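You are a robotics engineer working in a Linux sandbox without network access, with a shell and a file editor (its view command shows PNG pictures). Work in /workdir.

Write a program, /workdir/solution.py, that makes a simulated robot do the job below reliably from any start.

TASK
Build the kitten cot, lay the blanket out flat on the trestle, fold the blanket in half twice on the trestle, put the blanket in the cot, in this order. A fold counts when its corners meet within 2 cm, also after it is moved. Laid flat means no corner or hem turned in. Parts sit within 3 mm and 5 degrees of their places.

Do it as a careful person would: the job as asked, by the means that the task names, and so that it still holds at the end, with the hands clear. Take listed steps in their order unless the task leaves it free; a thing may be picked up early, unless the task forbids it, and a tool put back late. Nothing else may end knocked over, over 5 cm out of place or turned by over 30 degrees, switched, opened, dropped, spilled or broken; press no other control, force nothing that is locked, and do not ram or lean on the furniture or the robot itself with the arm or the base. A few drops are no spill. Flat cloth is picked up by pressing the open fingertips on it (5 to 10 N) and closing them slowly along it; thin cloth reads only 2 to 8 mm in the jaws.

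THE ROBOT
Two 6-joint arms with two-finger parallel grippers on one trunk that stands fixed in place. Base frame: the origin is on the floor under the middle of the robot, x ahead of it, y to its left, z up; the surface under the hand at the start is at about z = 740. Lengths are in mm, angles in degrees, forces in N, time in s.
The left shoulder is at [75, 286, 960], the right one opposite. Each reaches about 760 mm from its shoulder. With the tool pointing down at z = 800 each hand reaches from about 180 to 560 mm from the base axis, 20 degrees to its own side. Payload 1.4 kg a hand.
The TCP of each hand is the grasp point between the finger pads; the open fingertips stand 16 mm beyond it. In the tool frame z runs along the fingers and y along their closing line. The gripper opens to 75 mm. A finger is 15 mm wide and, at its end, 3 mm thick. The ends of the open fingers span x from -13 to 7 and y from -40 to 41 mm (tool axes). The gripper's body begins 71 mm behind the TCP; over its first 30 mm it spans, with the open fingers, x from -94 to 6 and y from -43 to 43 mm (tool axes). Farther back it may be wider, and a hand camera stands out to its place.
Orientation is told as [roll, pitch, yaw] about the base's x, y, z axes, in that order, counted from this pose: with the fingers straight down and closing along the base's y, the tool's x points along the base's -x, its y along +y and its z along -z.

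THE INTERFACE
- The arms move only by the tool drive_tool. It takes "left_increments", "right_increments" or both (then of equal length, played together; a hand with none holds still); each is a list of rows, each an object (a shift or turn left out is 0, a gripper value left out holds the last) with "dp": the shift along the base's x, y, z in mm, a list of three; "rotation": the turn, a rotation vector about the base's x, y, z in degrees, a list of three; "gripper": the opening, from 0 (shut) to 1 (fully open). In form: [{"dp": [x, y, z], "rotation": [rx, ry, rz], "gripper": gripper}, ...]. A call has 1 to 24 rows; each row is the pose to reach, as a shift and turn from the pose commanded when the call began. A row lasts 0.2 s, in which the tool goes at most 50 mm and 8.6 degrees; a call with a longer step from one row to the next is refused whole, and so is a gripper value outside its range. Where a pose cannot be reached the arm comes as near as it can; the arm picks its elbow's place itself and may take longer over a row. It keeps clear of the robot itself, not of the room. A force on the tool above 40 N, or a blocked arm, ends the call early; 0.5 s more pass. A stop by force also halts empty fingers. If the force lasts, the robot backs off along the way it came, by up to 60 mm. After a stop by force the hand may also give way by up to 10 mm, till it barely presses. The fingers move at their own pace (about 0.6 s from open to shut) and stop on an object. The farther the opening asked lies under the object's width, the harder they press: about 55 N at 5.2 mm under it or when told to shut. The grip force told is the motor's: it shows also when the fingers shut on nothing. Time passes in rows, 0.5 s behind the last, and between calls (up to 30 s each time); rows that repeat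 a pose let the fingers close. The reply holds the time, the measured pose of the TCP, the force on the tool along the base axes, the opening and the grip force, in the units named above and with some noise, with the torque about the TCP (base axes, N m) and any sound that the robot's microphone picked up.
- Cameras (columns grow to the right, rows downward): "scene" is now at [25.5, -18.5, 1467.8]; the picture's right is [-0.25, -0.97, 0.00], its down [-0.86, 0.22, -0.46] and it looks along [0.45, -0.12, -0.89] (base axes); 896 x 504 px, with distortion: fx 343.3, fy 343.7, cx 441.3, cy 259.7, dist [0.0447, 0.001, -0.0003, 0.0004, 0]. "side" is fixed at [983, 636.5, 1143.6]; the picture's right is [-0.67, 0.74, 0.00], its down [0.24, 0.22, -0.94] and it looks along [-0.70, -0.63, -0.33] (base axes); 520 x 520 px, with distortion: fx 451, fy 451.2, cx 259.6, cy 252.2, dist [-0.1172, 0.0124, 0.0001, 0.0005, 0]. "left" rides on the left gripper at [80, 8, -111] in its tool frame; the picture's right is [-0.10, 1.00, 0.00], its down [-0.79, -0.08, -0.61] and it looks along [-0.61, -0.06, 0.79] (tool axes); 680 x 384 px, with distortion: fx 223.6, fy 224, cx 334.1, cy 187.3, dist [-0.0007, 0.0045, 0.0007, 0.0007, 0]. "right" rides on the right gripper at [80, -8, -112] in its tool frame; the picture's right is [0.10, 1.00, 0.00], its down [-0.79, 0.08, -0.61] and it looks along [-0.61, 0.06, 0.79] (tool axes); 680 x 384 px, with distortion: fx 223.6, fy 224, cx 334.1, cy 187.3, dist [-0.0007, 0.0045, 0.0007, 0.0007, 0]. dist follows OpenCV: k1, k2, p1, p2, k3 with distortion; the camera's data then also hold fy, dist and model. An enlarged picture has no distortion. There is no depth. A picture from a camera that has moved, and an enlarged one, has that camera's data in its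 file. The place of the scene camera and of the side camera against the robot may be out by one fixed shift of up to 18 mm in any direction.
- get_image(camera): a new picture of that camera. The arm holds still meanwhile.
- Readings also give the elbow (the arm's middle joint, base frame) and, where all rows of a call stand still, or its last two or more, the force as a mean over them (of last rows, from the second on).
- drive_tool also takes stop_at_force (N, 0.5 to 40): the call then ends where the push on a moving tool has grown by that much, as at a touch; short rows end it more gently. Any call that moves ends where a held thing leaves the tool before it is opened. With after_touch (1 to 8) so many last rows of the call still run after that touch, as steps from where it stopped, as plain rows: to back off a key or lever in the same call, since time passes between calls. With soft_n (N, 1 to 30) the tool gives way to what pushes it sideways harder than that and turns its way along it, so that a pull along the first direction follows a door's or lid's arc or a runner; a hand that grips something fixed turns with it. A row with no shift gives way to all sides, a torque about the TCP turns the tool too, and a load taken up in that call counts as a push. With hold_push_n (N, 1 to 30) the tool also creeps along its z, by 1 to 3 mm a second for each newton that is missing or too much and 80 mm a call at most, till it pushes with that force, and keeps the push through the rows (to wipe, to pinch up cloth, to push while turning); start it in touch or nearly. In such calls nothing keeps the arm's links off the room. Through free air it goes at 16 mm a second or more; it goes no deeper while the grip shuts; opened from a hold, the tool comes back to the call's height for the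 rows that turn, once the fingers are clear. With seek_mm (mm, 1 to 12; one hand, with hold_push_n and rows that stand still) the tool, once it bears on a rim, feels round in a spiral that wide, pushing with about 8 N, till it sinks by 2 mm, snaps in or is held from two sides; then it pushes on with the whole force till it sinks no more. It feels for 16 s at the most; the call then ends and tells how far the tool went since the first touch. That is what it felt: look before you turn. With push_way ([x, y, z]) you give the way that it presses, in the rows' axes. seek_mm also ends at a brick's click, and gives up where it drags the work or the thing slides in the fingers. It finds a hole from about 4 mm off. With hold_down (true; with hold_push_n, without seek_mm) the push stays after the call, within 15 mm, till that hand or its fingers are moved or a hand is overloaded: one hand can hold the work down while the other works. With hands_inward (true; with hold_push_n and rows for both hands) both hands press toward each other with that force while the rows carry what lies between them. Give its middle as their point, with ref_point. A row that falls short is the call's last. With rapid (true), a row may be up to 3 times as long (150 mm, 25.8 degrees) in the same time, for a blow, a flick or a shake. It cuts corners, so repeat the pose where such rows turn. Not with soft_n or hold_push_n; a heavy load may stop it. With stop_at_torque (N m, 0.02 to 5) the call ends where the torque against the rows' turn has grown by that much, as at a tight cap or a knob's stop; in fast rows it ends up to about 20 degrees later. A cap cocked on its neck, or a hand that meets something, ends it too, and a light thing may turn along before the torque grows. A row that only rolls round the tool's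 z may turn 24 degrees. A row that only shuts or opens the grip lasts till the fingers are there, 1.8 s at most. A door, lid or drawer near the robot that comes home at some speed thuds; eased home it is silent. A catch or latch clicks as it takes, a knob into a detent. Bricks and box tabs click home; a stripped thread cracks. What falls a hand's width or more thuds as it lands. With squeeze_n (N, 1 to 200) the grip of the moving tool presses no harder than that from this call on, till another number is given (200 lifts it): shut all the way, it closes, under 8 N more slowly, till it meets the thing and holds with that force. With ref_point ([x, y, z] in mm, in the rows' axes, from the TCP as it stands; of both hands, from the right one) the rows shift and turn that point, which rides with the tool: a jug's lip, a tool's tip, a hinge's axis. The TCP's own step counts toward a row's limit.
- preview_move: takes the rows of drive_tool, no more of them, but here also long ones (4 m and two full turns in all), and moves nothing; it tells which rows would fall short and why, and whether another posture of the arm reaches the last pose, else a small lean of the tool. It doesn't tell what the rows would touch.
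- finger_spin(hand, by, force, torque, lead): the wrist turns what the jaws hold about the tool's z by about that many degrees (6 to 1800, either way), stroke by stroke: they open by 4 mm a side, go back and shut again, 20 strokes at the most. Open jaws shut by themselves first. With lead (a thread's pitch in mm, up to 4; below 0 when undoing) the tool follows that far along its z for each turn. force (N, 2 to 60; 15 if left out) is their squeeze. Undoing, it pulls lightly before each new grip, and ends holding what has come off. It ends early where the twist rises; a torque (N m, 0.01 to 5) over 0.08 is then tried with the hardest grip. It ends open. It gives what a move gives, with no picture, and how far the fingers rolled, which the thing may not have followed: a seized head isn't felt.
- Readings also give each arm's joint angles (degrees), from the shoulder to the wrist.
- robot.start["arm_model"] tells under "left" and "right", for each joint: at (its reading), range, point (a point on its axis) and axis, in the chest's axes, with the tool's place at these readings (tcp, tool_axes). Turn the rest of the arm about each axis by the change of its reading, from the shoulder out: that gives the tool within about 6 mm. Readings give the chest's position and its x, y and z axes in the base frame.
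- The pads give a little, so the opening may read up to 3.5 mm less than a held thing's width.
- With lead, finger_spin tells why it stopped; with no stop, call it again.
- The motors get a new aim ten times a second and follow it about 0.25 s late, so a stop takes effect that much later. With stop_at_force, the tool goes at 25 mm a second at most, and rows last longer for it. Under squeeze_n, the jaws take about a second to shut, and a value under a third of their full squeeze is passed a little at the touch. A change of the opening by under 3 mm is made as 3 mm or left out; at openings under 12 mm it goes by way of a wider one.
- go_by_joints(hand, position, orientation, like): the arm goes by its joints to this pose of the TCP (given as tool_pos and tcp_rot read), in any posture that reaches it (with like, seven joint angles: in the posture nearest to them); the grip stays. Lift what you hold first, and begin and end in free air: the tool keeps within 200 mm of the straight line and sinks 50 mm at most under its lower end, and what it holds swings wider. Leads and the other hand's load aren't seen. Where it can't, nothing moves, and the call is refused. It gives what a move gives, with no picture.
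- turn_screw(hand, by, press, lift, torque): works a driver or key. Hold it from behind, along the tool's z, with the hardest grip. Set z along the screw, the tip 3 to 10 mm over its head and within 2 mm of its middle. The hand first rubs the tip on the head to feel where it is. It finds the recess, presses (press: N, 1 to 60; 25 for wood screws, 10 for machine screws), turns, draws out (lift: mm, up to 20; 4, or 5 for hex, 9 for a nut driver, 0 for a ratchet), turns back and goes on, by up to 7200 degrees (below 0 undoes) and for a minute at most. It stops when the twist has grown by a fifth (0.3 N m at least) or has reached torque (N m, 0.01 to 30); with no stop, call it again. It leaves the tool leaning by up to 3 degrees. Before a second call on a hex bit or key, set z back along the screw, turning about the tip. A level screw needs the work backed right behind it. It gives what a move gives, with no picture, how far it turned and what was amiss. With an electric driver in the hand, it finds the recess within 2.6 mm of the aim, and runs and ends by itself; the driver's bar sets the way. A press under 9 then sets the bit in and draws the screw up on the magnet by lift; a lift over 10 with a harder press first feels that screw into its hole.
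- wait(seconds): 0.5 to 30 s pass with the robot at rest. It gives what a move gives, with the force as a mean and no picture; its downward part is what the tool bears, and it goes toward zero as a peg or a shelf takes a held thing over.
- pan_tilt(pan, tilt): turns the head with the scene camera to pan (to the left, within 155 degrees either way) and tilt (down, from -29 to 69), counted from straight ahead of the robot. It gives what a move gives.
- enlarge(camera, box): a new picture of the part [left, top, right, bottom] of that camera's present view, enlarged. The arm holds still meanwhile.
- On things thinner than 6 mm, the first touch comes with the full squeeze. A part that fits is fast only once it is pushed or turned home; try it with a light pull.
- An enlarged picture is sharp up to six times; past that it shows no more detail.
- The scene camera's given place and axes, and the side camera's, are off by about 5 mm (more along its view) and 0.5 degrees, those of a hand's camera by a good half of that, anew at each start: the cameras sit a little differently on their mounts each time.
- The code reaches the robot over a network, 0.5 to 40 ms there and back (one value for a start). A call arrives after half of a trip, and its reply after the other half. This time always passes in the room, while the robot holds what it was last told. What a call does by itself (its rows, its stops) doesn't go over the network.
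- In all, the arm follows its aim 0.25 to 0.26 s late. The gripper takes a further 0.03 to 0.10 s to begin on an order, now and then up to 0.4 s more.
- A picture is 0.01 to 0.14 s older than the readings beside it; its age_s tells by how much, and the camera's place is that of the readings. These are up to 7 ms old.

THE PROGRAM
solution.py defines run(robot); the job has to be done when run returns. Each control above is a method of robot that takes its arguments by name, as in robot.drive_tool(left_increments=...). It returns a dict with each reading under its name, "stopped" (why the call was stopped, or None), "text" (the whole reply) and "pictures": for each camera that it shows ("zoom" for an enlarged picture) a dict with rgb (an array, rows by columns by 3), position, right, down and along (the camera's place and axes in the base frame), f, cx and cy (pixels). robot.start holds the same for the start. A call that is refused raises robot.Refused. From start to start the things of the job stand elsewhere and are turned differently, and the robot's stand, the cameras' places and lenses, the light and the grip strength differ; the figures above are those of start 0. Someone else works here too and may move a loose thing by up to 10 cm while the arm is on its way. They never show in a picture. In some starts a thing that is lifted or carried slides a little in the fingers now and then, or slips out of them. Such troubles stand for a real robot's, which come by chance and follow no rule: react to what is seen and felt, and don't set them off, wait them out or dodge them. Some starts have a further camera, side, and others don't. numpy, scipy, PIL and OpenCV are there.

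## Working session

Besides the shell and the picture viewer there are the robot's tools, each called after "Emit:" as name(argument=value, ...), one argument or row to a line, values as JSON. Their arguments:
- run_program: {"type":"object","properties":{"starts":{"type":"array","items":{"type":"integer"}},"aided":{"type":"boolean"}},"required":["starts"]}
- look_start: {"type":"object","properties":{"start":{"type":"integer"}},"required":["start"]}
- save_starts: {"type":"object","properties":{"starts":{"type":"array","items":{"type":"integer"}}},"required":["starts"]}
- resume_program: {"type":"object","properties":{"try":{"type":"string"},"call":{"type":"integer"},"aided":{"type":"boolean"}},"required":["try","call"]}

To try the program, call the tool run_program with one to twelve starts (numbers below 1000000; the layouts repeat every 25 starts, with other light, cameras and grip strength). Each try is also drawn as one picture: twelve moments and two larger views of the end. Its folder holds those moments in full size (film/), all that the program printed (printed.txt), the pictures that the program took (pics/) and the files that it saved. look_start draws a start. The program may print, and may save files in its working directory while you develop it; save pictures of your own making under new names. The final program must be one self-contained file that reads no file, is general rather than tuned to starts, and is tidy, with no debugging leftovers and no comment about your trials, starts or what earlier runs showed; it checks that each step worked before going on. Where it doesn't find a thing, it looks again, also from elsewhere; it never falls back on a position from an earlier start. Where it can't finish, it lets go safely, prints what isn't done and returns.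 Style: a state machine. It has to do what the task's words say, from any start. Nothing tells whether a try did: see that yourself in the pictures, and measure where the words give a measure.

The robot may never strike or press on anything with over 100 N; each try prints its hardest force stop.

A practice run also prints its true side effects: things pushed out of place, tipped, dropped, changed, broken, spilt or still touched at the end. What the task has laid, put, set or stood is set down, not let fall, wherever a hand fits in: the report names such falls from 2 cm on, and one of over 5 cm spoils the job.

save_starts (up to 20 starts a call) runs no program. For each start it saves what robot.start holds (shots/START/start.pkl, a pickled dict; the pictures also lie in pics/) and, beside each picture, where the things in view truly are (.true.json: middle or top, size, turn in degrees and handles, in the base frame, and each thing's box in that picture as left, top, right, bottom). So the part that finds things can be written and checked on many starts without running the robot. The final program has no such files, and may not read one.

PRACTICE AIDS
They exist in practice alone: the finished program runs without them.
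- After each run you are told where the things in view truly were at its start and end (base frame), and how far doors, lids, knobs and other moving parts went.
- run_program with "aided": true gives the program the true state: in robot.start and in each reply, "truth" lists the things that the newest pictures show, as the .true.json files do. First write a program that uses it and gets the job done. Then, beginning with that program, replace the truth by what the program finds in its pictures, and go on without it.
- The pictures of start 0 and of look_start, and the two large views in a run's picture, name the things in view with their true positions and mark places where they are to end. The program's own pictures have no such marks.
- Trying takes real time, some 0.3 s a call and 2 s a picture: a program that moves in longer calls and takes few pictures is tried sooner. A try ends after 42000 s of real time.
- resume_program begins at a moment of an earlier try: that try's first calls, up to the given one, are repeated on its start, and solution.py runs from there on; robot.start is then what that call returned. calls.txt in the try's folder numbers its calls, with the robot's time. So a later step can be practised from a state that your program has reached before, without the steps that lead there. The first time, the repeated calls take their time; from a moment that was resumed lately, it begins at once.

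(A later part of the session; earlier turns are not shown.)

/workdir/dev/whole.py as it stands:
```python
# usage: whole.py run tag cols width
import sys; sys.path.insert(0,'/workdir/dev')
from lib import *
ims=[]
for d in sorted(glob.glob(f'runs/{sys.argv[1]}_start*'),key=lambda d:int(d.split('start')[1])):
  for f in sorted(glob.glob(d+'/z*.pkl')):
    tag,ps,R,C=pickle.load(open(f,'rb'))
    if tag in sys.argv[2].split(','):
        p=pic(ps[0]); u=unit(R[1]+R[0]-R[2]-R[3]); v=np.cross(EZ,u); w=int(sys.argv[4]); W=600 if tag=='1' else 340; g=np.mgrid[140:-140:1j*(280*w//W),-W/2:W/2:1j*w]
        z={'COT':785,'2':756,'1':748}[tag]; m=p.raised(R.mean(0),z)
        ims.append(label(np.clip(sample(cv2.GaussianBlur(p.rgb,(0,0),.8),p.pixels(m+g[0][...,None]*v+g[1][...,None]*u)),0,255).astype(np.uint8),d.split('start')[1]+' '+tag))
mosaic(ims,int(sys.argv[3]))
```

```bash
cd /workdir && cat src/d_rig.py src/c_room.py src/f_reach.py
```

```text
# ---------------------------------------------------------------- the robot

class Trouble(Exception):
    """A step did not work out."""


class Stopped(Trouble):
    """The robot ended a move early."""


class Unseen(Trouble):
    """A thing was not found in the pictures."""


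class Calibration:
    """How an arm's readings differ from where it is: a shift, and a zero and a gain for each joint."""

    SPREAD = np.r_[12, 12, 6, 0.5, 0.5, 0.5, 3, 3, 3, np.full(6, 0.008)]
    MIDDLE = np.array([0, 30, 90, 40, 0, 0])

    def __init__(self, hand, values=np.zeros(15)):
        self.hand, self.values = hand, values

    def _error(self, joints):
        return self.values[3:9] + self.values[9:] * (joints - self.MIDDLE)

    def joints(self, told):
        joints = solve_arm(self.hand, shift(self.values[:3]) @ told)[0]
        return joints + self._error(joints)

    def told(self, joints):
        return shift(-self.values[:3]) @ tool_pose(self.hand, joints - self._error(joints))


class Rig:
    """Moves the arms to absolute poses and takes pictures, both corrected by what it has measured."""

    ROW_MM, ROW_DEGREES, ROWS = 46.0, 7.8, 24
    STIFFNESS = np.array([80.0, 80.0, 80.0, 10.0, 10.0, 10.0]) * 1000

    def __init__(self, robot):
        self.robot = robot
        self.reading = robot.start
        self.calibration = {hand: Calibration(hand) for hand in HANDS}
        self.bias = unbiased(HANDS)
        self.command = {hand: self.told(hand) for hand in HANDS}
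        self.sent, self.goal, self.queue = dict(self.command), dict(self.command), []
        self.opening = {hand: self.gap(hand) for hand in HANDS}
        self.load = {hand: () for hand in HANDS}
        self.gains, self.correction = np.ones(3), np.eye(4)
        self.view = Picture(robot.start["pictures"]["scene"])
        self.hand_views = {hand: Picture(robot.start["pictures"][hand], correction=inverse(self.told(hand)))
                           for hand in HANDS}

    def told(self, hand):
        rotation = Rotation.from_euler("xyz", self.reading[hand + "_tcp_rot"], True).as_matrix()
        return frame(rotation @ DOWN, self.reading[hand + "_tool_pos"])

    def solve(self, hand, poses):
        joints, slack = solve_arm(hand, poses)
        return joints, np.minimum(slack, solve_arm(hand, self.calibration[hand].told(joints))[1])

    def joints(self, hand):
        return self.calibration[hand].joints(self.told(hand))

    def pose(self, hand):
        return tool_pose(hand, self.joints(hand))

    def gap(self, hand):
        return self.reading[hand + "_finger_gap"]

    def posture(self, hand):
        return solve_arm(hand, self.goal[hand])[0]

    def balls(self, hand):
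        return arm_balls(hand, self.posture(hand), self.opening[hand], self.load[hand])

    def lean(self, hand, force):
        """The added bias with which the soft joints push with a force at the fingertips."""
        tips = tip(tool_pose(hand, self.posture(hand) + np.r_[np.zeros((1, 6)), 0.1 * np.eye(6)]))
        return np.degrees((tips[1:] - tips[0]) / np.radians(0.1) @ force / self.STIFFNESS)

    def play(self, paths, grips=None, pace=1.0, bias=None, rows=1, more=False, **options):
        """Plays joint paths of equal length together, easing in and out.

        grips gives a hand's opening, or its openings spread over the move; bias the joint angles
        by which the command is to lie past the path's end. With more, the move goes out with the next one.
        """
        bias = {hand: (bias or {}).get(hand, self.bias[hand]) for hand in paths}
        motor, effort = {}, 1e-6
        for hand, path in paths.items():
            aims = solve_arm(hand, self.calibration[hand].told(path))[0]
            first = solve_arm(hand, self.command[hand])[0] - aims[0]
            motor[hand] = np.clip(aims + np.linspace(first, bias[hand], len(path)), *MOTOR_RANGE[hand].T)
            poses = tool_pose(hand, motor[hand])
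            turns = Rotation.from_matrix(poses[1:, :3, :3] @ poses[:-1, :3, :3].swapaxes(1, 2)).magnitude()
            effort = np.maximum.reduce([effort + 0 * turns, np.degrees(turns) / self.ROW_DEGREES,
                                        norm(np.diff(poses[:, :3, 3], axis=0)) / self.ROW_MM / pace,
                                        np.abs(np.diff(motor[hand], axis=0)).max(1) / 12.0])
        spent = np.r_[0, np.cumsum(effort)]
        rows = max(rows, int(np.ceil(spent[-1] + min(2.0, 1.5 * np.sqrt(spent[-1])))))
        speeds = np.minimum(np.minimum(np.arange(1, rows + 1), np.arange(rows, 0, -1)), 3)
        while spent[-1] * speeds.max() / speeds.sum() > 1:
            speeds = np.insert(speeds, len(speeds) // 2, speeds.max())
        marks = spent[-1] * np.cumsum(speeds) / speeds.sum()
        rows = [{} for _ in marks]
        for hand, path in paths.items():
            track = tool_pose(hand, np.stack([np.interp(marks, spent, q) for q in motor[hand].T], 1))
            grip = np.ravel((grips or {}).get(hand, self.opening[hand]))
            openings = np.interp(np.linspace(0, 1, len(marks) + 1)[1:], np.linspace(0, 1, len(grip)), grip)
            for row, pose, opening in zip(rows, track, openings):
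                row[hand] = pose, opening
            self.command[hand], self.opening[hand] = rows[-1][hand]
            self.goal[hand], self.bias[hand] = tool_pose(hand, path[-1]), bias[hand]
        self.queue += rows
        while self.queue and not more:
            self._send(options)

    def _send(self, options):
        rows, self.queue = self.queue[:self.ROWS], self.queue[self.ROWS:]
        hands = [hand for hand in HANDS if any(hand in row for row in rows)]
        increments = {}
        for hand in hands:
            start, step = self.sent[hand], {"dp": [0, 0, 0]}
            for row in rows:
                if hand in row:
                    pose, opening = row[hand]
                    step = {"dp": (pose[:3, 3] - start[:3, 3]).round(3).tolist(),
                            "rotation": turn_vector(pose[:3, :3] @ start[:3, :3].T).round(3).tolist(),
                            "gripper": float(np.clip(opening / 75.0, 0, 1))}
                    self.sent[hand] = pose
                increments.setdefault(hand + "_increments", []).append(step)
        try:
            self.reading = self.robot.drive_tool(**increments, **options)
            stop = self.reading["stopped"]
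        except self.robot.Refused as refusal:
            stop = "a move was refused: %s" % refusal
        if stop or "out of reach" in self.reading["text"]:
            self.queue = []
            for hand in HANDS:
                self.stand(hand)
            raise Stopped(stop or "a pose was out of reach")

    def stand(self, hand):
        """Commands a hand to where it is, so that its command is known again after a stop."""
        pose, reading = self.told(hand), self.reading
        with contextlib.suppress(self.robot.Refused):
            self.reading = self.robot.go_by_joints(hand=hand, position=reading[hand + "_tool_pos"],
                                                   orientation=reading[hand + "_tcp_rot"], like=reading[hand + "_joint angles"])
        trace("stand", hand, self.reading is not reading, apart(pose, self.told(hand)))
        self.sent[hand] = self.command[hand] = pose
        self.goal[hand], self.bias[hand] = tool_pose(hand, self.calibration[hand].joints(pose)), np.zeros(6)
        self.opening[hand] = self.gap(hand) * (self.reading[hand + "_grasp_force"] < 10)

    def move(self, goals, grips=None, **options):
        """Moves hands in straight lines, each to a pose or through equally many poses."""
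        self.play({hand: solve_arm(hand, dense([self.goal[hand], *np.reshape(goal, (-1, 4, 4))]))[0]
                   for hand, goal in goals.items()}, grips, **options)

    def stay(self, hands, grips=None, **options):
        self.move({hand: self.goal[hand] for hand in hands}, grips, **options)

    def sag(self, hands, share=1.0):
        """The bias that takes out what leaves the hands off their goals."""
        return {hand: np.clip(self.bias[hand] + share * (self.posture(hand) - self.joints(hand)),
                              -MOST_BIAS, MOST_BIAS) for hand in hands}

    def settle(self, hands, tolerance=2.0, rounds=3):
        probes = np.array([(0, 0, 16), (60, 0, 0), (0, 60, 0)])
        for _ in range(rounds):
            off = [hand for hand in hands
                   if norm(apply(self.goal[hand], probes) - apply(self.pose(hand), probes)).max() > tolerance]
            if off:
                self.stay(off, bias=self.sag(off))

    def detours(self, hand, start, end):
        """Pairs of postures to pass on the way: the straight way first, then ever wider ones."""
        rng, thirds, ends = np.random.default_rng(0), np.linspace(start, end, 4)[1:3], tool_pose(hand, np.array([start, end]))
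        yield thirds
        for attempt in range(1, 300):
            lift = np.array([0, -1, -0.3, 0, 0, 0]) * min(attempt, 4) * 6
            stray = (rng.normal(size=6) + 0.5 * rng.normal(size=(2, 6))) * min(max(attempt - 4, 0) ** 0.7 * 2, 40)
            stops = np.clip(thirds + lift + stray, *(MOTOR_RANGE[hand] + (6, -6)).T)
            yield stops
            aside = shift(rng.normal((0, 0, 40), min(30 + 2 * attempt, 110), (2, 3)))
            joints, slack = self.solve(hand, aside @ ends @ shift(-50 * EZ))
            yield np.where(slack[:, None] > 5, joints, stops)

    def route(self, hand, end, boxes, opening, margin):
        """A clear joint path to a posture; None if there is none."""
        start, other = self.posture(hand), self.balls(OTHER[hand])

        def room(path):
            balls = arm_balls(hand, path, opening, self.load[hand])
            return np.minimum(clearance(balls, boxes), between(balls, other) - 14)

        shares = np.linspace(0, 1, 49)
        ends = np.minimum(room(np.array([start, end])) - 2, margin)
        needed = np.interp(shares, [0, 0.25, 0.75, 1], [ends[0], margin, margin, ends[1]])
        if between(arm_balls(hand, end, opening), other) < -15:
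            return None
        for stops in self.detours(hand, start, end):
            path = np.stack([np.interp(shares, np.linspace(0, 1, 4), q) for q in np.r_[[start], stops, [end]].T], 1)
            wrists = arm_points(hand, path)[0][:, 3] - ARM_BASE[hand]
            ahead = wrists[:, 0] * np.cos(np.radians(path[:, 0])) + wrists[:, 1] * np.sin(np.radians(path[:, 0]))
            if ahead.min() > min(80, ahead[0] - 1, ahead[-1] - 1) and (room(path) >= needed).all():
                return path
        return None if margin < 15 else self.route(hand, end, boxes, opening, margin / 2)

    def travel(self, goals, boxes, grips=None, **options):
        """Takes hands through free air to poses, together where their ways are clear of each other."""
        openings = {**self.opening, **(grips or {})}
        paths = {hand: self.route(hand, solve_arm(hand, pose)[0], boxes, openings[hand], 26) for hand, pose in goals.items()}
        paths = {hand: path for hand, path in paths.items() if path is not None}
        if not paths:
            raise Trouble("no clear way for the arm")
        if len(paths) == 2:
            gaps = between(*(arm_balls(hand, paths[hand], 75, self.load[hand]) for hand in HANDS))
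            if gaps.min() < min(35, gaps[0] - 2, gaps[-1] - 2):
                paths.popitem()
        self.play(paths, grips, bias=unbiased(hand for hand in paths if not len(self.load[hand])), **options)
        if len(paths) < len(goals):
            self.travel({hand: pose for hand, pose in goals.items() if hand not in paths}, boxes, grips, **options)

    def look(self):
        self.view = Picture(self.robot.get_image(camera="scene")["pictures"]["scene"], self.gains, self.correction)
        return self.view

    def close_up(self, points, margin=4, camera="scene"):
        view, gains, correction = self.view, self.gains, self.correction
        if camera in HANDS:
            view, gains, correction = self.hand_views[camera], 1.0, self.pose(camera) @ inverse(self.told(camera))
            points = apply(inverse(self.pose(camera)), points)
        pixels = view.pixels(points)
        low = np.clip(pixels.min(0) - margin, 0, view.size - 20)
        high = np.clip(pixels.max(0) + margin, low + 20, view.size)
        reply = self.robot.enlarge(camera=camera, box=[int(v) for v in np.r_[low, high]])
        return Picture(reply["pictures"]["zoom"], gains, correction)


def unbiased(hands):
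    return {hand: np.zeros(6) for hand in hands}


def dense(poses, steps=8):
    """Tool poses between the given ones, with the fingertips going in straight lines."""
    ends = np.asarray(poses) @ shift(TIP)
    between_them = [blend(a, b, (i + 1) / steps) for a, b in zip(ends, ends[1:]) for i in range(steps)]
    return np.array([ends[0]] + between_them) @ shift(-TIP)


# ---------------------------------------------------------------- clearances

class Boxes:
    """A set of obstacles, each given as a pose and the points that it spans there."""

    def __init__(self, items):
        self.items = list(items)

    def __add__(self, other):
        return Boxes(self.items + other.items)

    def distance(self, points):
        nearest = np.full(np.shape(points)[:-1], 1e3)
        for pose, corners in self.items:
            low, high = corners.min(0), corners.max(0)
            beyond = np.abs(apply(inverse(pose), points) - (low + high) / 2) - (high - low) / 2
            nearest = np.minimum(nearest, norm(np.maximum(beyond, 0)) + np.minimum(beyond.max(-1), 0))
        return nearest

    def solids(self):
        return [apply(pose, corners) for pose, corners in self.items]


BEAM = block((-100, 160), (-402, 402), (840, 900))
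BODY = Boxes((np.eye(4), part) for part in (block((-100, 180), (-420, 420), (815, 915)),
                                            block((-90, 0), (-45, 45), (0, 1600)),
                                            block((-90, 80), (-80, 100), (1430, 1600))))
TABLE_TOP = Boxes([(np.eye(4), block((-2000, 2000), (-2000, 2000), (0, TABLE_Z)))])
FINGER_BALLS = np.array([(0, 2, 11, 5), (-5, 3, -2, 8), (-5, 6, -24, 11), (-28, 5, -20, 9),
                         (-8, 11, -48, 14), (-45, 11, -46, 14), (-82, 11, -52, 14)], float)
HAND_BALLS = np.array([(-15, 25, -78, 22), (-15, -25, -78, 22), (-73, 25, -80, 25), (-73, -25, -80, 25),
                       (-44, 0, -115, 34), (-50, 0, -166, 44), (86, 0, -120, 22), (40, 0, -120, 12)], float)
LINK_BALLS = np.array([(0, 0.25, 0, 36), (0, 0.45, 0, 36), (0, 0.65, 0, 38), (0, 0.83, 0, 43), (1, 0, 0, 48),
                       (1, 0.14, 30, 48), (1, 0.28, 48, 52), (1, 0.47, 35, 40), (1, 0.65, 22, 33),
                       (1, 0.82, 11, 33), (2, 0, 0, 45), (2, 0.85, 45, 34)])


def hand_balls(gap):
    return np.concatenate([HAND_BALLS] + [(FINGER_BALLS + (0, gap / 2, 0, 0)) * (1, s, 1, 1) for s in (-1, 1)])


def arm_balls(hand, joints, gap=75.0, load=(), fingers=True):
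    """Centres and radii of balls that cover the arm, its hand and a load (balls in the tool's frame)."""
    points, pose = arm_points(hand, joints)
    local = np.r_[hand_balls(gap) if fingers else HAND_BALLS, np.reshape(load, (-1, 4))]
    link, share = LINK_BALLS[:, 0].astype(int), LINK_BALLS[:, 1:2]
    spans = np.diff(points, axis=-2)[..., link, :]
    crooks = np.cross(unit(spans), about(2, np.radians(joints[..., :1]))[..., 1])
    centres = points[..., link, :] + share * spans + LINK_BALLS[:, 2:3] * crooks
    return np.concatenate([centres, apply(pose, local[:, :3])], -2), np.r_[LINK_BALLS[:, 3], local[:, 3]]


def clearance(balls, boxes):
    return (boxes.distance(balls[0]) - balls[1]).min(-1)


def between(first, second):
    """The least distance between two sets of balls."""
    distances = norm(first[0][..., :, None, :] - second[0][..., None, :, :])
    return (distances - first[1][:, None] - second[1]).min((-1, -2))


def sight(eye, points, balls):
    """For each point, by how much the line of sight to it passes the balls."""
    rays, centres = unit(points - eye), balls[0] - eye
    along = np.clip(rays @ np.swapaxes(centres, -1, -2), 40, norm(points - eye)[..., None])
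    return (norm(centres[..., None, :, :] - along[..., None] * rays[..., None, :]) - balls[1]).min(-1)


def shade(picture, balls, grow=0.0):
    """The pixels that balls hide."""
    mask = np.zeros(picture.size[::-1], np.uint8)
    ahead = (balls[0] - picture.eye) @ picture.pose[:3, 2] > balls[1] + grow + 10
    for centre, radius in zip(balls[0][ahead], balls[1][ahead]):
        ray = unit(centre - picture.eye)
        across = unit(np.cross(ray, picture.pose[:3, 0] + 0.01))
        rim = Rotation.from_rotvec(np.outer(np.arange(12) * np.pi / 6, ray)).apply(across * (radius + grow))
        cv2.fillConvexPoly(mask, hull_of(picture, centre + rim)[1].astype(np.int32), 1)
    return mask.view(bool)


# ---------------------------------------------------------------- choosing the hand's attitude along a path

def attitudes(twists, sways, nods):
    """Turns of the tool about the vertical, about its closing line and across that line."""
    angles = block(twists, sways, nods)
    return angles, Rotation.from_euler("ZXY", angles[:, [0, 2, 1]], True).as_matrix() @ DOWN


def pinching(nod):
    return attitudes(np.arange(-50, 51, 10), np.arange(-55, 56, 5), (nod - 4, nod, nod + 4))


FREE = attitudes(np.arange(-90, 91, 15), *[(-110, -95, -80, -65, -50, -36, -24, -12, 0, 12, 24, 36, 50, 65, 80, 95, 110)] * 2)


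class Station:
    """A point on a fingertip path.

    closing is the heading of the jaws' closing line and nod how far the fingers should point that way;
    care weighs leaving that attitude: by twisting, by swaying about the closing line and by nodding.
    Where the point can't be reached, it may give by so many mm toward the middle of the arm's range.
    shown are points that the arm should not hide from the head camera; drop is how far it must be free to sink.
    """

    flips = (0, 1)

    def __init__(self, point, closing, nod=0.0, care=(0.2, 0.2, 0.2), choices=FREE, opening=0.0, margin=12.0,
                 back=0.0, give=240, shown=None, sway=0.0, drop=0.0):
        self.point, self.closing, self.nod, self.care = np.asarray(point, float), closing, nod, care
        self.choices, self.opening, self.margin, self.back, self.give = choices, opening, margin, back, give
        self.shown, self.sway, self.drop = shown, sway, drop

    def options(self, rig, hand, boxes, flip):
        """The postures that may serve, and their costs; flip turns the hand by half a turn."""
        angles, turns = self.choices
        turns = turn(EZ, self.closing - 90) @ turns
        easier = unit(at_height(ARM_BASE[hand] + 300 * EX, min(self.point[2], 1100)) - self.point)
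        for give in range(0, self.give + 1, 15):
            poses = frame(turns @ turn(EZ, 180 * flip), self.point + give * easier - turns @ (TIP + self.back * EY))
            joints, slack = rig.solve(hand, poses)
            costs = (((angles - (0, self.sway, self.nod)) * self.care / 20) ** 2).sum(1) + (np.maximum(14 - slack, 0) / 8) ** 2
            order = np.argsort(costs)
            order = order[slack[order] > 4][:600]
            joints, poses, costs = joints[order], poses[order], costs[order] + give / 3
            balls = arm_balls(hand, joints, self.opening)
            room = np.minimum.reduce([clearance(balls, boxes), clearance(arm_balls(hand, joints, fingers=False), TABLE_TOP),
                                      3 * (apply(poses, [(-96, 0, -45)])[:, 0, 2] - TABLE_Z - 10)]) - self.margin
            if self.drop:
                room = np.minimum(room, clearance((balls[0] - self.drop * EZ, balls[1]), boxes))
            if (room > 0).any():
                break
        if self.shown is not None:
            costs += np.clip(25 - sight(rig.view.eye, self.shown, balls), 0, 50).sum(1) / 12
        return joints[room > 0], (costs + (np.maximum(20 - room, 0) / 14) ** 2)[room > 0]


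def arm_gap(hand, joints, others):
    return between(arm_balls(hand, joints, 50), arm_balls(OTHER[hand], others, 50))


def jostling(gaps):
    return (np.maximum(60 - gaps, 0) / 20) ** 2 + (np.maximum(38 - gaps, 0) / 3) ** 2


def best_path(hand, options, start, others):
    """The best postures among the options of a row of stations, and their cost; others are the other arm's postures."""
    layers, totals, before = [], np.zeros(1), None if start is None else start[None]
    for index, (joints, costs) in enumerate(options):
        if not len(joints):
            return np.inf, None
        if others is not None:
            costs = costs + jostling(arm_gap(hand, joints, others[index]))
        joints, costs = joints[np.argsort(costs)[:250]], np.sort(costs)[:250]
        steps = np.zeros((1, len(joints))) if before is None else (((joints - before[:, None]) / 50) ** 2).sum(-1)
        layers.append((joints, np.argmin(totals[:, None] + steps, 0)))
        totals, before = (totals[:, None] + steps).min(0) + costs, joints
    path, best = [], np.argmin(totals)
    for joints, back in reversed(layers):
        path.insert(0, joints[best])
        best = back[best]
    return totals.min(), np.array(path)


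def plan_paths(rig, stations, boxes, flips=None, crowded=False):
    """Paths for one hand or for two that keep clear of each other: (cost, {hand: poses}, {hand: flip}).

    With flips given, the hands already hold something and go on from where they are.
    With crowded, a hand that has no stations can't make way.
    """
    options = {hand: {flip: [station.options(rig, hand, boxes, flip) for station in row]
                      for flip in ([flips[hand]] if flips else row[-1].flips)} for hand, row in stations.items()}
    still = {OTHER[hand]: np.tile(rig.posture(OTHER[hand]), (len(row), 1)) for hand, row in stations.items() if crowded}

    def plan(hand, others):
        return min((best_path(hand, row, rig.posture(hand) if flips else None, others) + (flip,)
                    for flip, row in options[hand].items()), key=lambda found: found[0])

    def in_turn(hands):
        costs, postures, chosen = {}, dict(still), {}
        for hand in hands:
            costs[hand], postures[hand], chosen[hand] = plan(hand, postures.get(OTHER[hand]))
            if postures[hand] is None:
                return np.inf, {}, {}, np.inf
        paths, gap = {hand: tool_pose(hand, joints) for hand, joints in postures.items()}, np.inf
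        if len(paths) == 2:
            gap = arm_gap("left", *(solve_arm(hand, dense(paths[hand], 4))[0] for hand in HANDS)).min()
        cost = sum(costs.values()) + jostling(gap) if gap > 20 else np.inf
        return cost, {hand: paths[hand] for hand in stations}, chosen, gap

    best = in_turn(stations)
    if len(stations) == 2 and best[3] < 70:
        best = min(in_turn(HANDS * 2), in_turn(HANDS[::-1] * 2), key=lambda found: found[0])
    return best[:3]
```

```bash
cd /workdir && ls *.md dev/*.md 2>/dev/null; for d in $(ls -d runs/0[3-9]*_start* | awk -F_ '!s[$1]++'); do n=$(echo $d | cut -c6-8); doc=$(grep -A1 -E "^class Transfer|def tuck_in\(self, " $d/src.txt 2>/dev/null | grep '"""' | head -1 | cut -c8-130); res=$(cat runs/${n}_start*/log.txt 2>/dev/null | grep -E "^FOLDCOT" | grep -oE "max [0-9]+" | cut -c5- | tr '\n' ' '); [ -n "$res" ] && echo "$n $doc :: $res"; done
```

```text
038  """Carries the folded blanket by its four corners, and lays it along the cot's diagonal.""" :: 35 
039  """Carries the folded blanket by its four corners, and lays it along the cot's diagonal.""" :: 35 
040  """Carries the folded blanket by its four corners, and lays it along the cot's diagonal.""" :: 58 
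041  """Carries the folded blanket by its four corners, and lays it along the cot's diagonal.""" :: 97 
045  """Carries the folded blanket by its four corners, and lays it along the cot's diagonal.""" :: 309 
046  """Carries the folded blanket by its four corners, and lays it along the cot's diagonal.""" :: 21 
047  """Carries the folded blanket by its four corners, and lays it along the cot's diagonal.""" :: 49 
048  """Carries the folded blanket by its four corners, and lays it along the cot's diagonal.""" :: 23 
049  """Carries the folded blanket by its four corners, and lays it along the cot's diagonal.""" :: 24 
050  """Carries the folded blanket by its four corners, and lays it along the cot's diagonal.""" :: 30 
055  """Carries the folded blanket by its four corners, and lays it along the cot's diagonal.""" :: 187 194 38 248 364 295 
058  """Carries the folded blanket by its four corners, and lays it along the cot's diagonal.""" :: 167 
059  """Carries the folded blanket by its four corners, and lays it along the cot's diagonal.""" :: 186 
074 The way of the hands that carry the folded blanket by the ends of its open long edge and lay it across the cot.""" :: 242 
075 The way of the hands that carry the folded blanket by the ends of its open long edge and lay it across the cot.""" :: 275 276 301 307 27 27 
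076 The way of the hands that carry the folded blanket by the ends of its open long edge and lay it across the cot.""" :: 24 24 299 299 43 55 240 241 19 19 
083 The way of the hands that carry the folded blanket by the ends of its open long edge and lay it across the cot.""" :: 21 23 36 255 21 28 
085 The way of the hands that carry the folded blanket by the ends of its open long edge and lay it across the cot.""" :: 19 
087 The way of the hands that carry the folded blanket by the ends of its open long edge and lay it across the cot.""" :: 21 
088 The way of the hands that carry the folded blanket by the ends of its open long edge and lay it across the cot.""" :: 39 
089 The way of the hands that carry the folded blanket by the ends of its open long edge and lay it across the cot.""" :: 19 19 
090 The way of the hands that carry the folded blanket by the ends of its open long edge and lay it across the cot.""" :: 22 
091 The way of the hands that carry the folded blanket by the ends of its open long edge and lay it across the cot.""" :: 31 
092 The way of the hands that carry the folded blanket by the ends of its open long edge and lay it across the cot.""" :: 21 
093 The way of the hands that carry the folded blanket by the ends of its open long edge and lay it across the cot.""" :: 55 
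094 The way of the hands that carry the folded blanket by the ends of its open long edge and lay it across the cot.""" :: 25 
095 The way of the hands that carry the folded blanket by the ends of its open long edge and lay it across the cot.""" :: 35 
096 The way of the hands that carry the folded blanket by the ends of its open long edge and lay it across the cot.""" :: 13 
097 The way of the hands that carry the folded blanket by the ends of its open long edge and lay it across the cot.""" :: 30 
098 The way of the hands that carry the folded blanket by the ends of its open long edge and lay it across the cot.""" :: 20 32 17 277 21 28 20 43 10 266 34 18 35 
```

```bash
cd /workdir; rm -f /tmp/m.png; python3 dev/whole.py 098 2,COT 8 240
```

```text
(no output)
```

View /tmp/m.png

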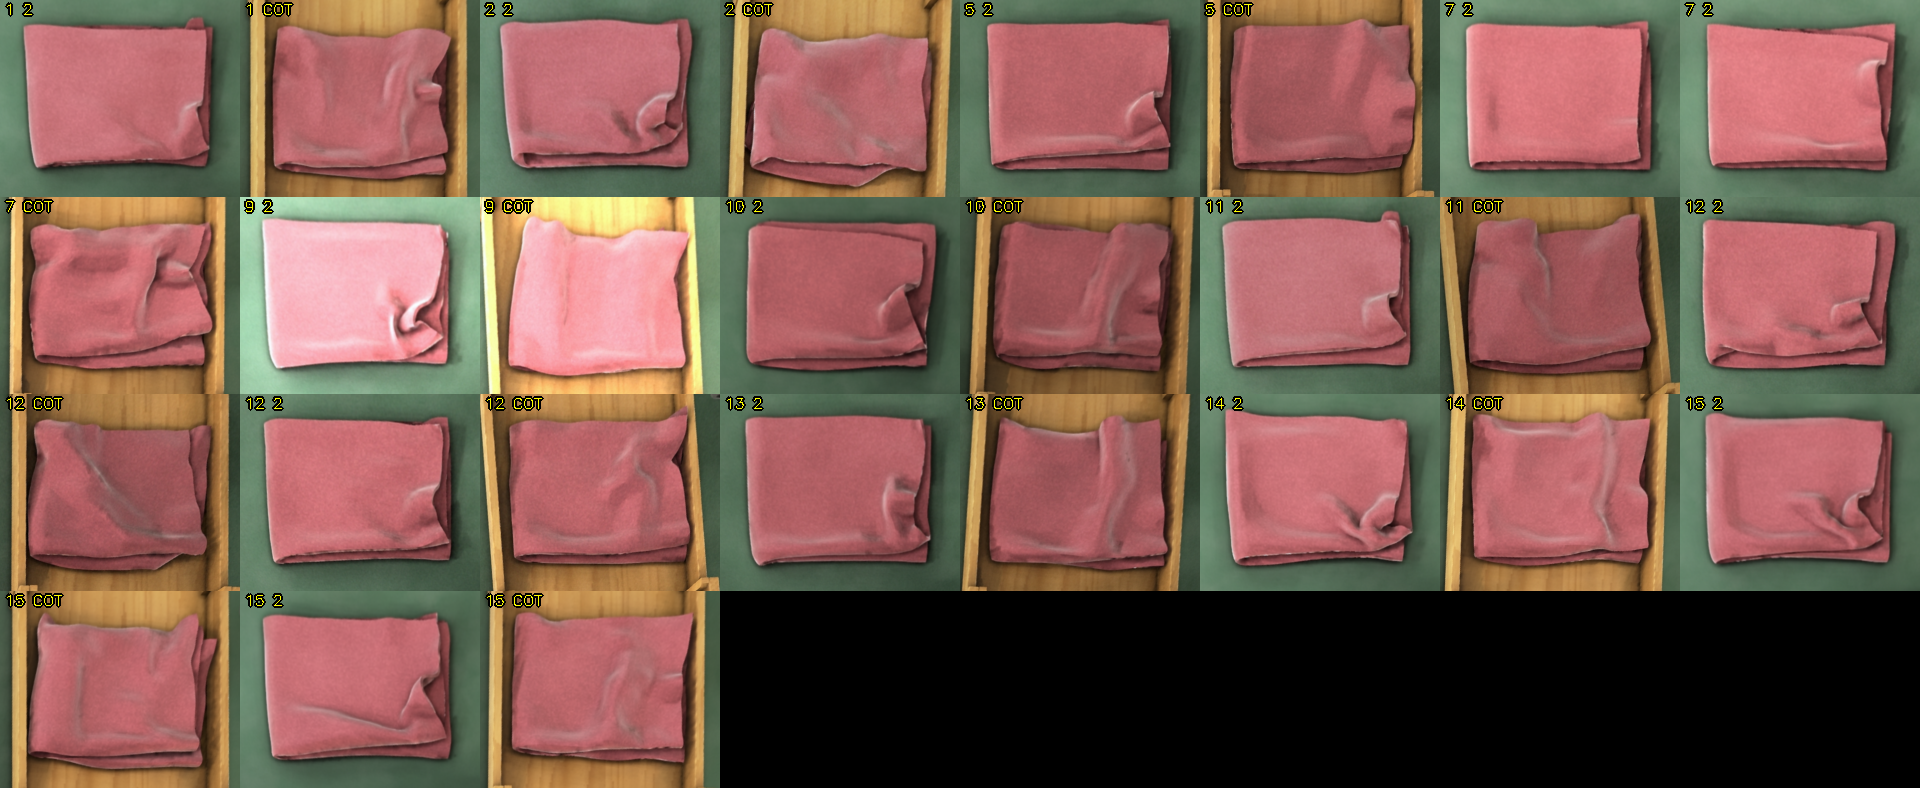

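```bash
cd /workdir && cp -r src bak/src_p && cat dev/sol_queue.py dev/dry.py dev/last.sh; for s in 12 15 2 7 13; do grep -E "STATE (DRAW_COT_NEAR|TUCK_IN)" -B1 runs/098_start$s/log.txt | grep -E "checkpoint|STATE" | head -4 | tr '\n' ' '; echo; done; grep -n "def " src/e_survey.py src/g_build.py | cut -c1-140
```

```text
import sys; sys.path.insert(0,'/workdir/dev')
from lib import *
@guard
def run(robot):
    VERBOSE[0]=False; exec(pop(),{**globals(),'robot':robot}); log('END')
# dry run of the queue with the ideal robot: dry.py start
import sys; sys.path.insert(0,'/workdir/dev')
import lib
from lib import *
def mid_(robot,run,call):
    g,*o=lib._Old(open(f'/workdir/runs/{run}_start{sys.argv[1]}/cp{call}.pkl','rb')).load(); r=Ideal(); r.P=dict(g.sent); g.robot=r; o[0].cloth.look=lambda *a:None; return o
lib.mid=mid_; lib.fold_state=lambda *a:0; lib.log=print
for l in open('/workdir/dev/queue.txt').read().strip().split('\n'): exec(l,{**lib.__dict__,'robot':None})
# usage: last.sh N pattern : logs of the N newest runs
for d in $(ls -dt /workdir/runs/*/ | head -$1 | tac); do echo "== $(basename $d) $(grep BEGIN $d/log.txt | cut -d' ' -f7-)"; grep -E "$2|EXC|TROUBLE|   #" $d/log.txt | grep -v BEGIN | sed -E 's/^\[[^]]*\] //; s/, +/,/g; s/d0.*jpg//; s/array//g; s/\[ +/[/g' | cut -c1-200; done
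checkpoint 102 [102 t=206.4 r=1188] STATE DRAW_COT_NEAR  checkpoint 123 [123 t=240.3 r=1232] STATE TUCK_IN  
checkpoint 129 [129 t=278.2 r=1567] STATE DRAW_COT_NEAR  checkpoint 151 [151 t=309.2 r=1612] STATE TUCK_IN  
checkpoint 130 [130 t=260.7 r=1595] STATE DRAW_COT_NEAR  checkpoint 154 [154 t=297.5 r=1643] STATE TUCK_IN  
checkpoint 136 [136 t=289.4 r=1658] STATE DRAW_COT_NEAR  checkpoint 158 [158 t=320.6 r=1703] STATE TUCK_IN  
checkpoint 156 [156 t=308.6 r=1701] STATE DRAW_COT_NEAR  checkpoint 179 [179 t=341.0 r=1746] STATE TUCK_IN  
src/e_survey.py:10:def rest_pose(hand, which=0):
src/e_survey.py:14:def colour_masks(picture):
src/e_survey.py:25:def largest(mask, share=1.0):
src/e_survey.py:32:def opened(mask, size):
src/e_survey.py:39:    def __init__(self, picture, on_table, needed=True, level=TABLE_Z + 4):
src/e_survey.py:57:    def tips(self):
src/e_survey.py:66:    def follow(self, old, part, guess):
src/e_survey.py:84:    def hem(self, corner, goal):
src/e_survey.py:97:    def __init__(self, points, index):
src/e_survey.py:107:def turning(points, span):
src/e_survey.py:113:def enclosed(points):
src/e_survey.py:120:    def __init__(self, rig):
src/e_survey.py:125:    def boxes(self, *left_out):
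src/e_survey.py:137:    def room(self, points, **moved):
src/e_survey.py:142:    def rest(self, hands=HANDS, which=0):
src/e_survey.py:145:    def step_aside(self, hands, points):
src/e_survey.py:162:    def make_way(self, hand, poses):
src/e_survey.py:170:    def close_up(self, subjects, points, camera="scene"):
src/e_survey.py:183:    def view_from(self, hand, name, pose):
src/e_survey.py:195:    def see_board(self, name, guess, loose, lookout=None):
src/e_survey.py:209:    def balance_colours(self):
src/e_survey.py:217:    def find_table(self, view):
src/e_survey.py:228:    def face_table(self):
src/e_survey.py:241:    def places(self, step, inset):
src/e_survey.py:245:    def evidence(self, colour, against, hidden=()):
src/e_survey.py:256:    def behind_leaflet(self):
src/e_survey.py:259:    def expect_cot(self, pose):
src/e_survey.py:263:    def find_cot(self):
src/e_survey.py:285:    def level_camera(self):
src/e_survey.py:292:    def find_leaflet(self):
src/e_survey.py:301:    def find_rack(self, names):
src/e_survey.py:322:    def seek_rack(self, names):
src/e_survey.py:331:    def find_empty_rack(self):
src/e_survey.py:347:    def see_hand(self, hand, reach):
src/e_survey.py:360:    def showing_postures(self, hand, count):
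src/e_survey.py:389:    def check_hand(self, hand, reach=14):
src/e_survey.py:399:        def misses(values):
src/e_survey.py:410:    def calibrate(self):
src/e_survey.py:424:    def find_blanket(self):
src/e_survey.py:439:    def expect_blanket(self, points):
src/e_survey.py:444:    def on_table(self, points, inset=0.0):
src/e_survey.py:447:    def survey(self):
src/g_build.py:12:def plate_grasps(xs, zs, tilts):
src/g_build.py:21:def on_board(name, points):
src/g_build.py:27:def board_points(name, step):
src/g_build.py:32:def board_grasps(name):
src/g_build.py:41:def strain(rig, hand, poses, boxes, opening=JAWS, margin=2.0):
src/g_build.py:50:def insecurity(name, grasps, ups=EZ):
src/g_build.py:57:def grasp_costs(rig, hand, name, place, grasps, lift, boxes):
src/g_build.py:66:def astray(poses, place, marks=FEET):
src/g_build.py:71:def drags(rng, count, longest):
src/g_build.py:80:def nudge(leaflet, table):
src/g_build.py:87:def tilted(end, push, low, high, sway=(0, 0)):
src/g_build.py:93:def crowding(first, second):
src/g_build.py:99:def draw_lots(rng, costs, count):
src/g_build.py:107:    def __init__(self, rig, scene):
src/g_build.py:113:    def approach(self, hand, pose, opening=JAWS):
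src/g_build.py:116:    def take(self, hand, pose, thickness=9.5):
src/g_build.py:129:    def release(self, hand):
src/g_build.py:136:    def free_for_cot(self, poses, margin):
src/g_build.py:145:    def steer_cot(self, goal, tolerance):
src/g_build.py:147:        def way_left(cot):
src/g_build.py:158:    def drag_cot(self, cost_of, count, longest=100):
src/g_build.py:196:    def slide_rack(self, goals):
src/g_build.py:213:    def nudge_leaflet(self):
src/g_build.py:233:    def seat_costs(self, name, hand, cot, grasps):
src/g_build.py:237:    def bring_within_reach(self, name):
src/g_build.py:238:        def reach(cot):
src/g_build.py:251:    def meeting_costs(self, name, places, grips):
src/g_build.py:273:    def meeting(self, name, hand, grips, costs):
src/g_build.py:291:    def hold(self, name, hand, grip):
src/g_build.py:296:    def watch(self, name, lookout=None):
src/g_build.py:308:    def fetch(self, name):
src/g_build.py:333:    def can_insert(self, name):
src/g_build.py:336:    def pass_on(self, name):
src/g_build.py:355:    def feet(self, name):
src/g_build.py:360:    def post_lookout(self, name):
src/g_build.py:389:    def bring(self, name, poses, **options):
src/g_build.py:393:    def line_up(self, name, end, push, low, high):
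src/g_build.py:404:    def slide_in(self, name):
src/g_build.py:436:    def insert(self, name):
src/g_build.py:449:    def check_seat(self, name):
src/g_build.py:463:    def back_off(self):
src/g_build.py:476:    def put_back(self, name):
```

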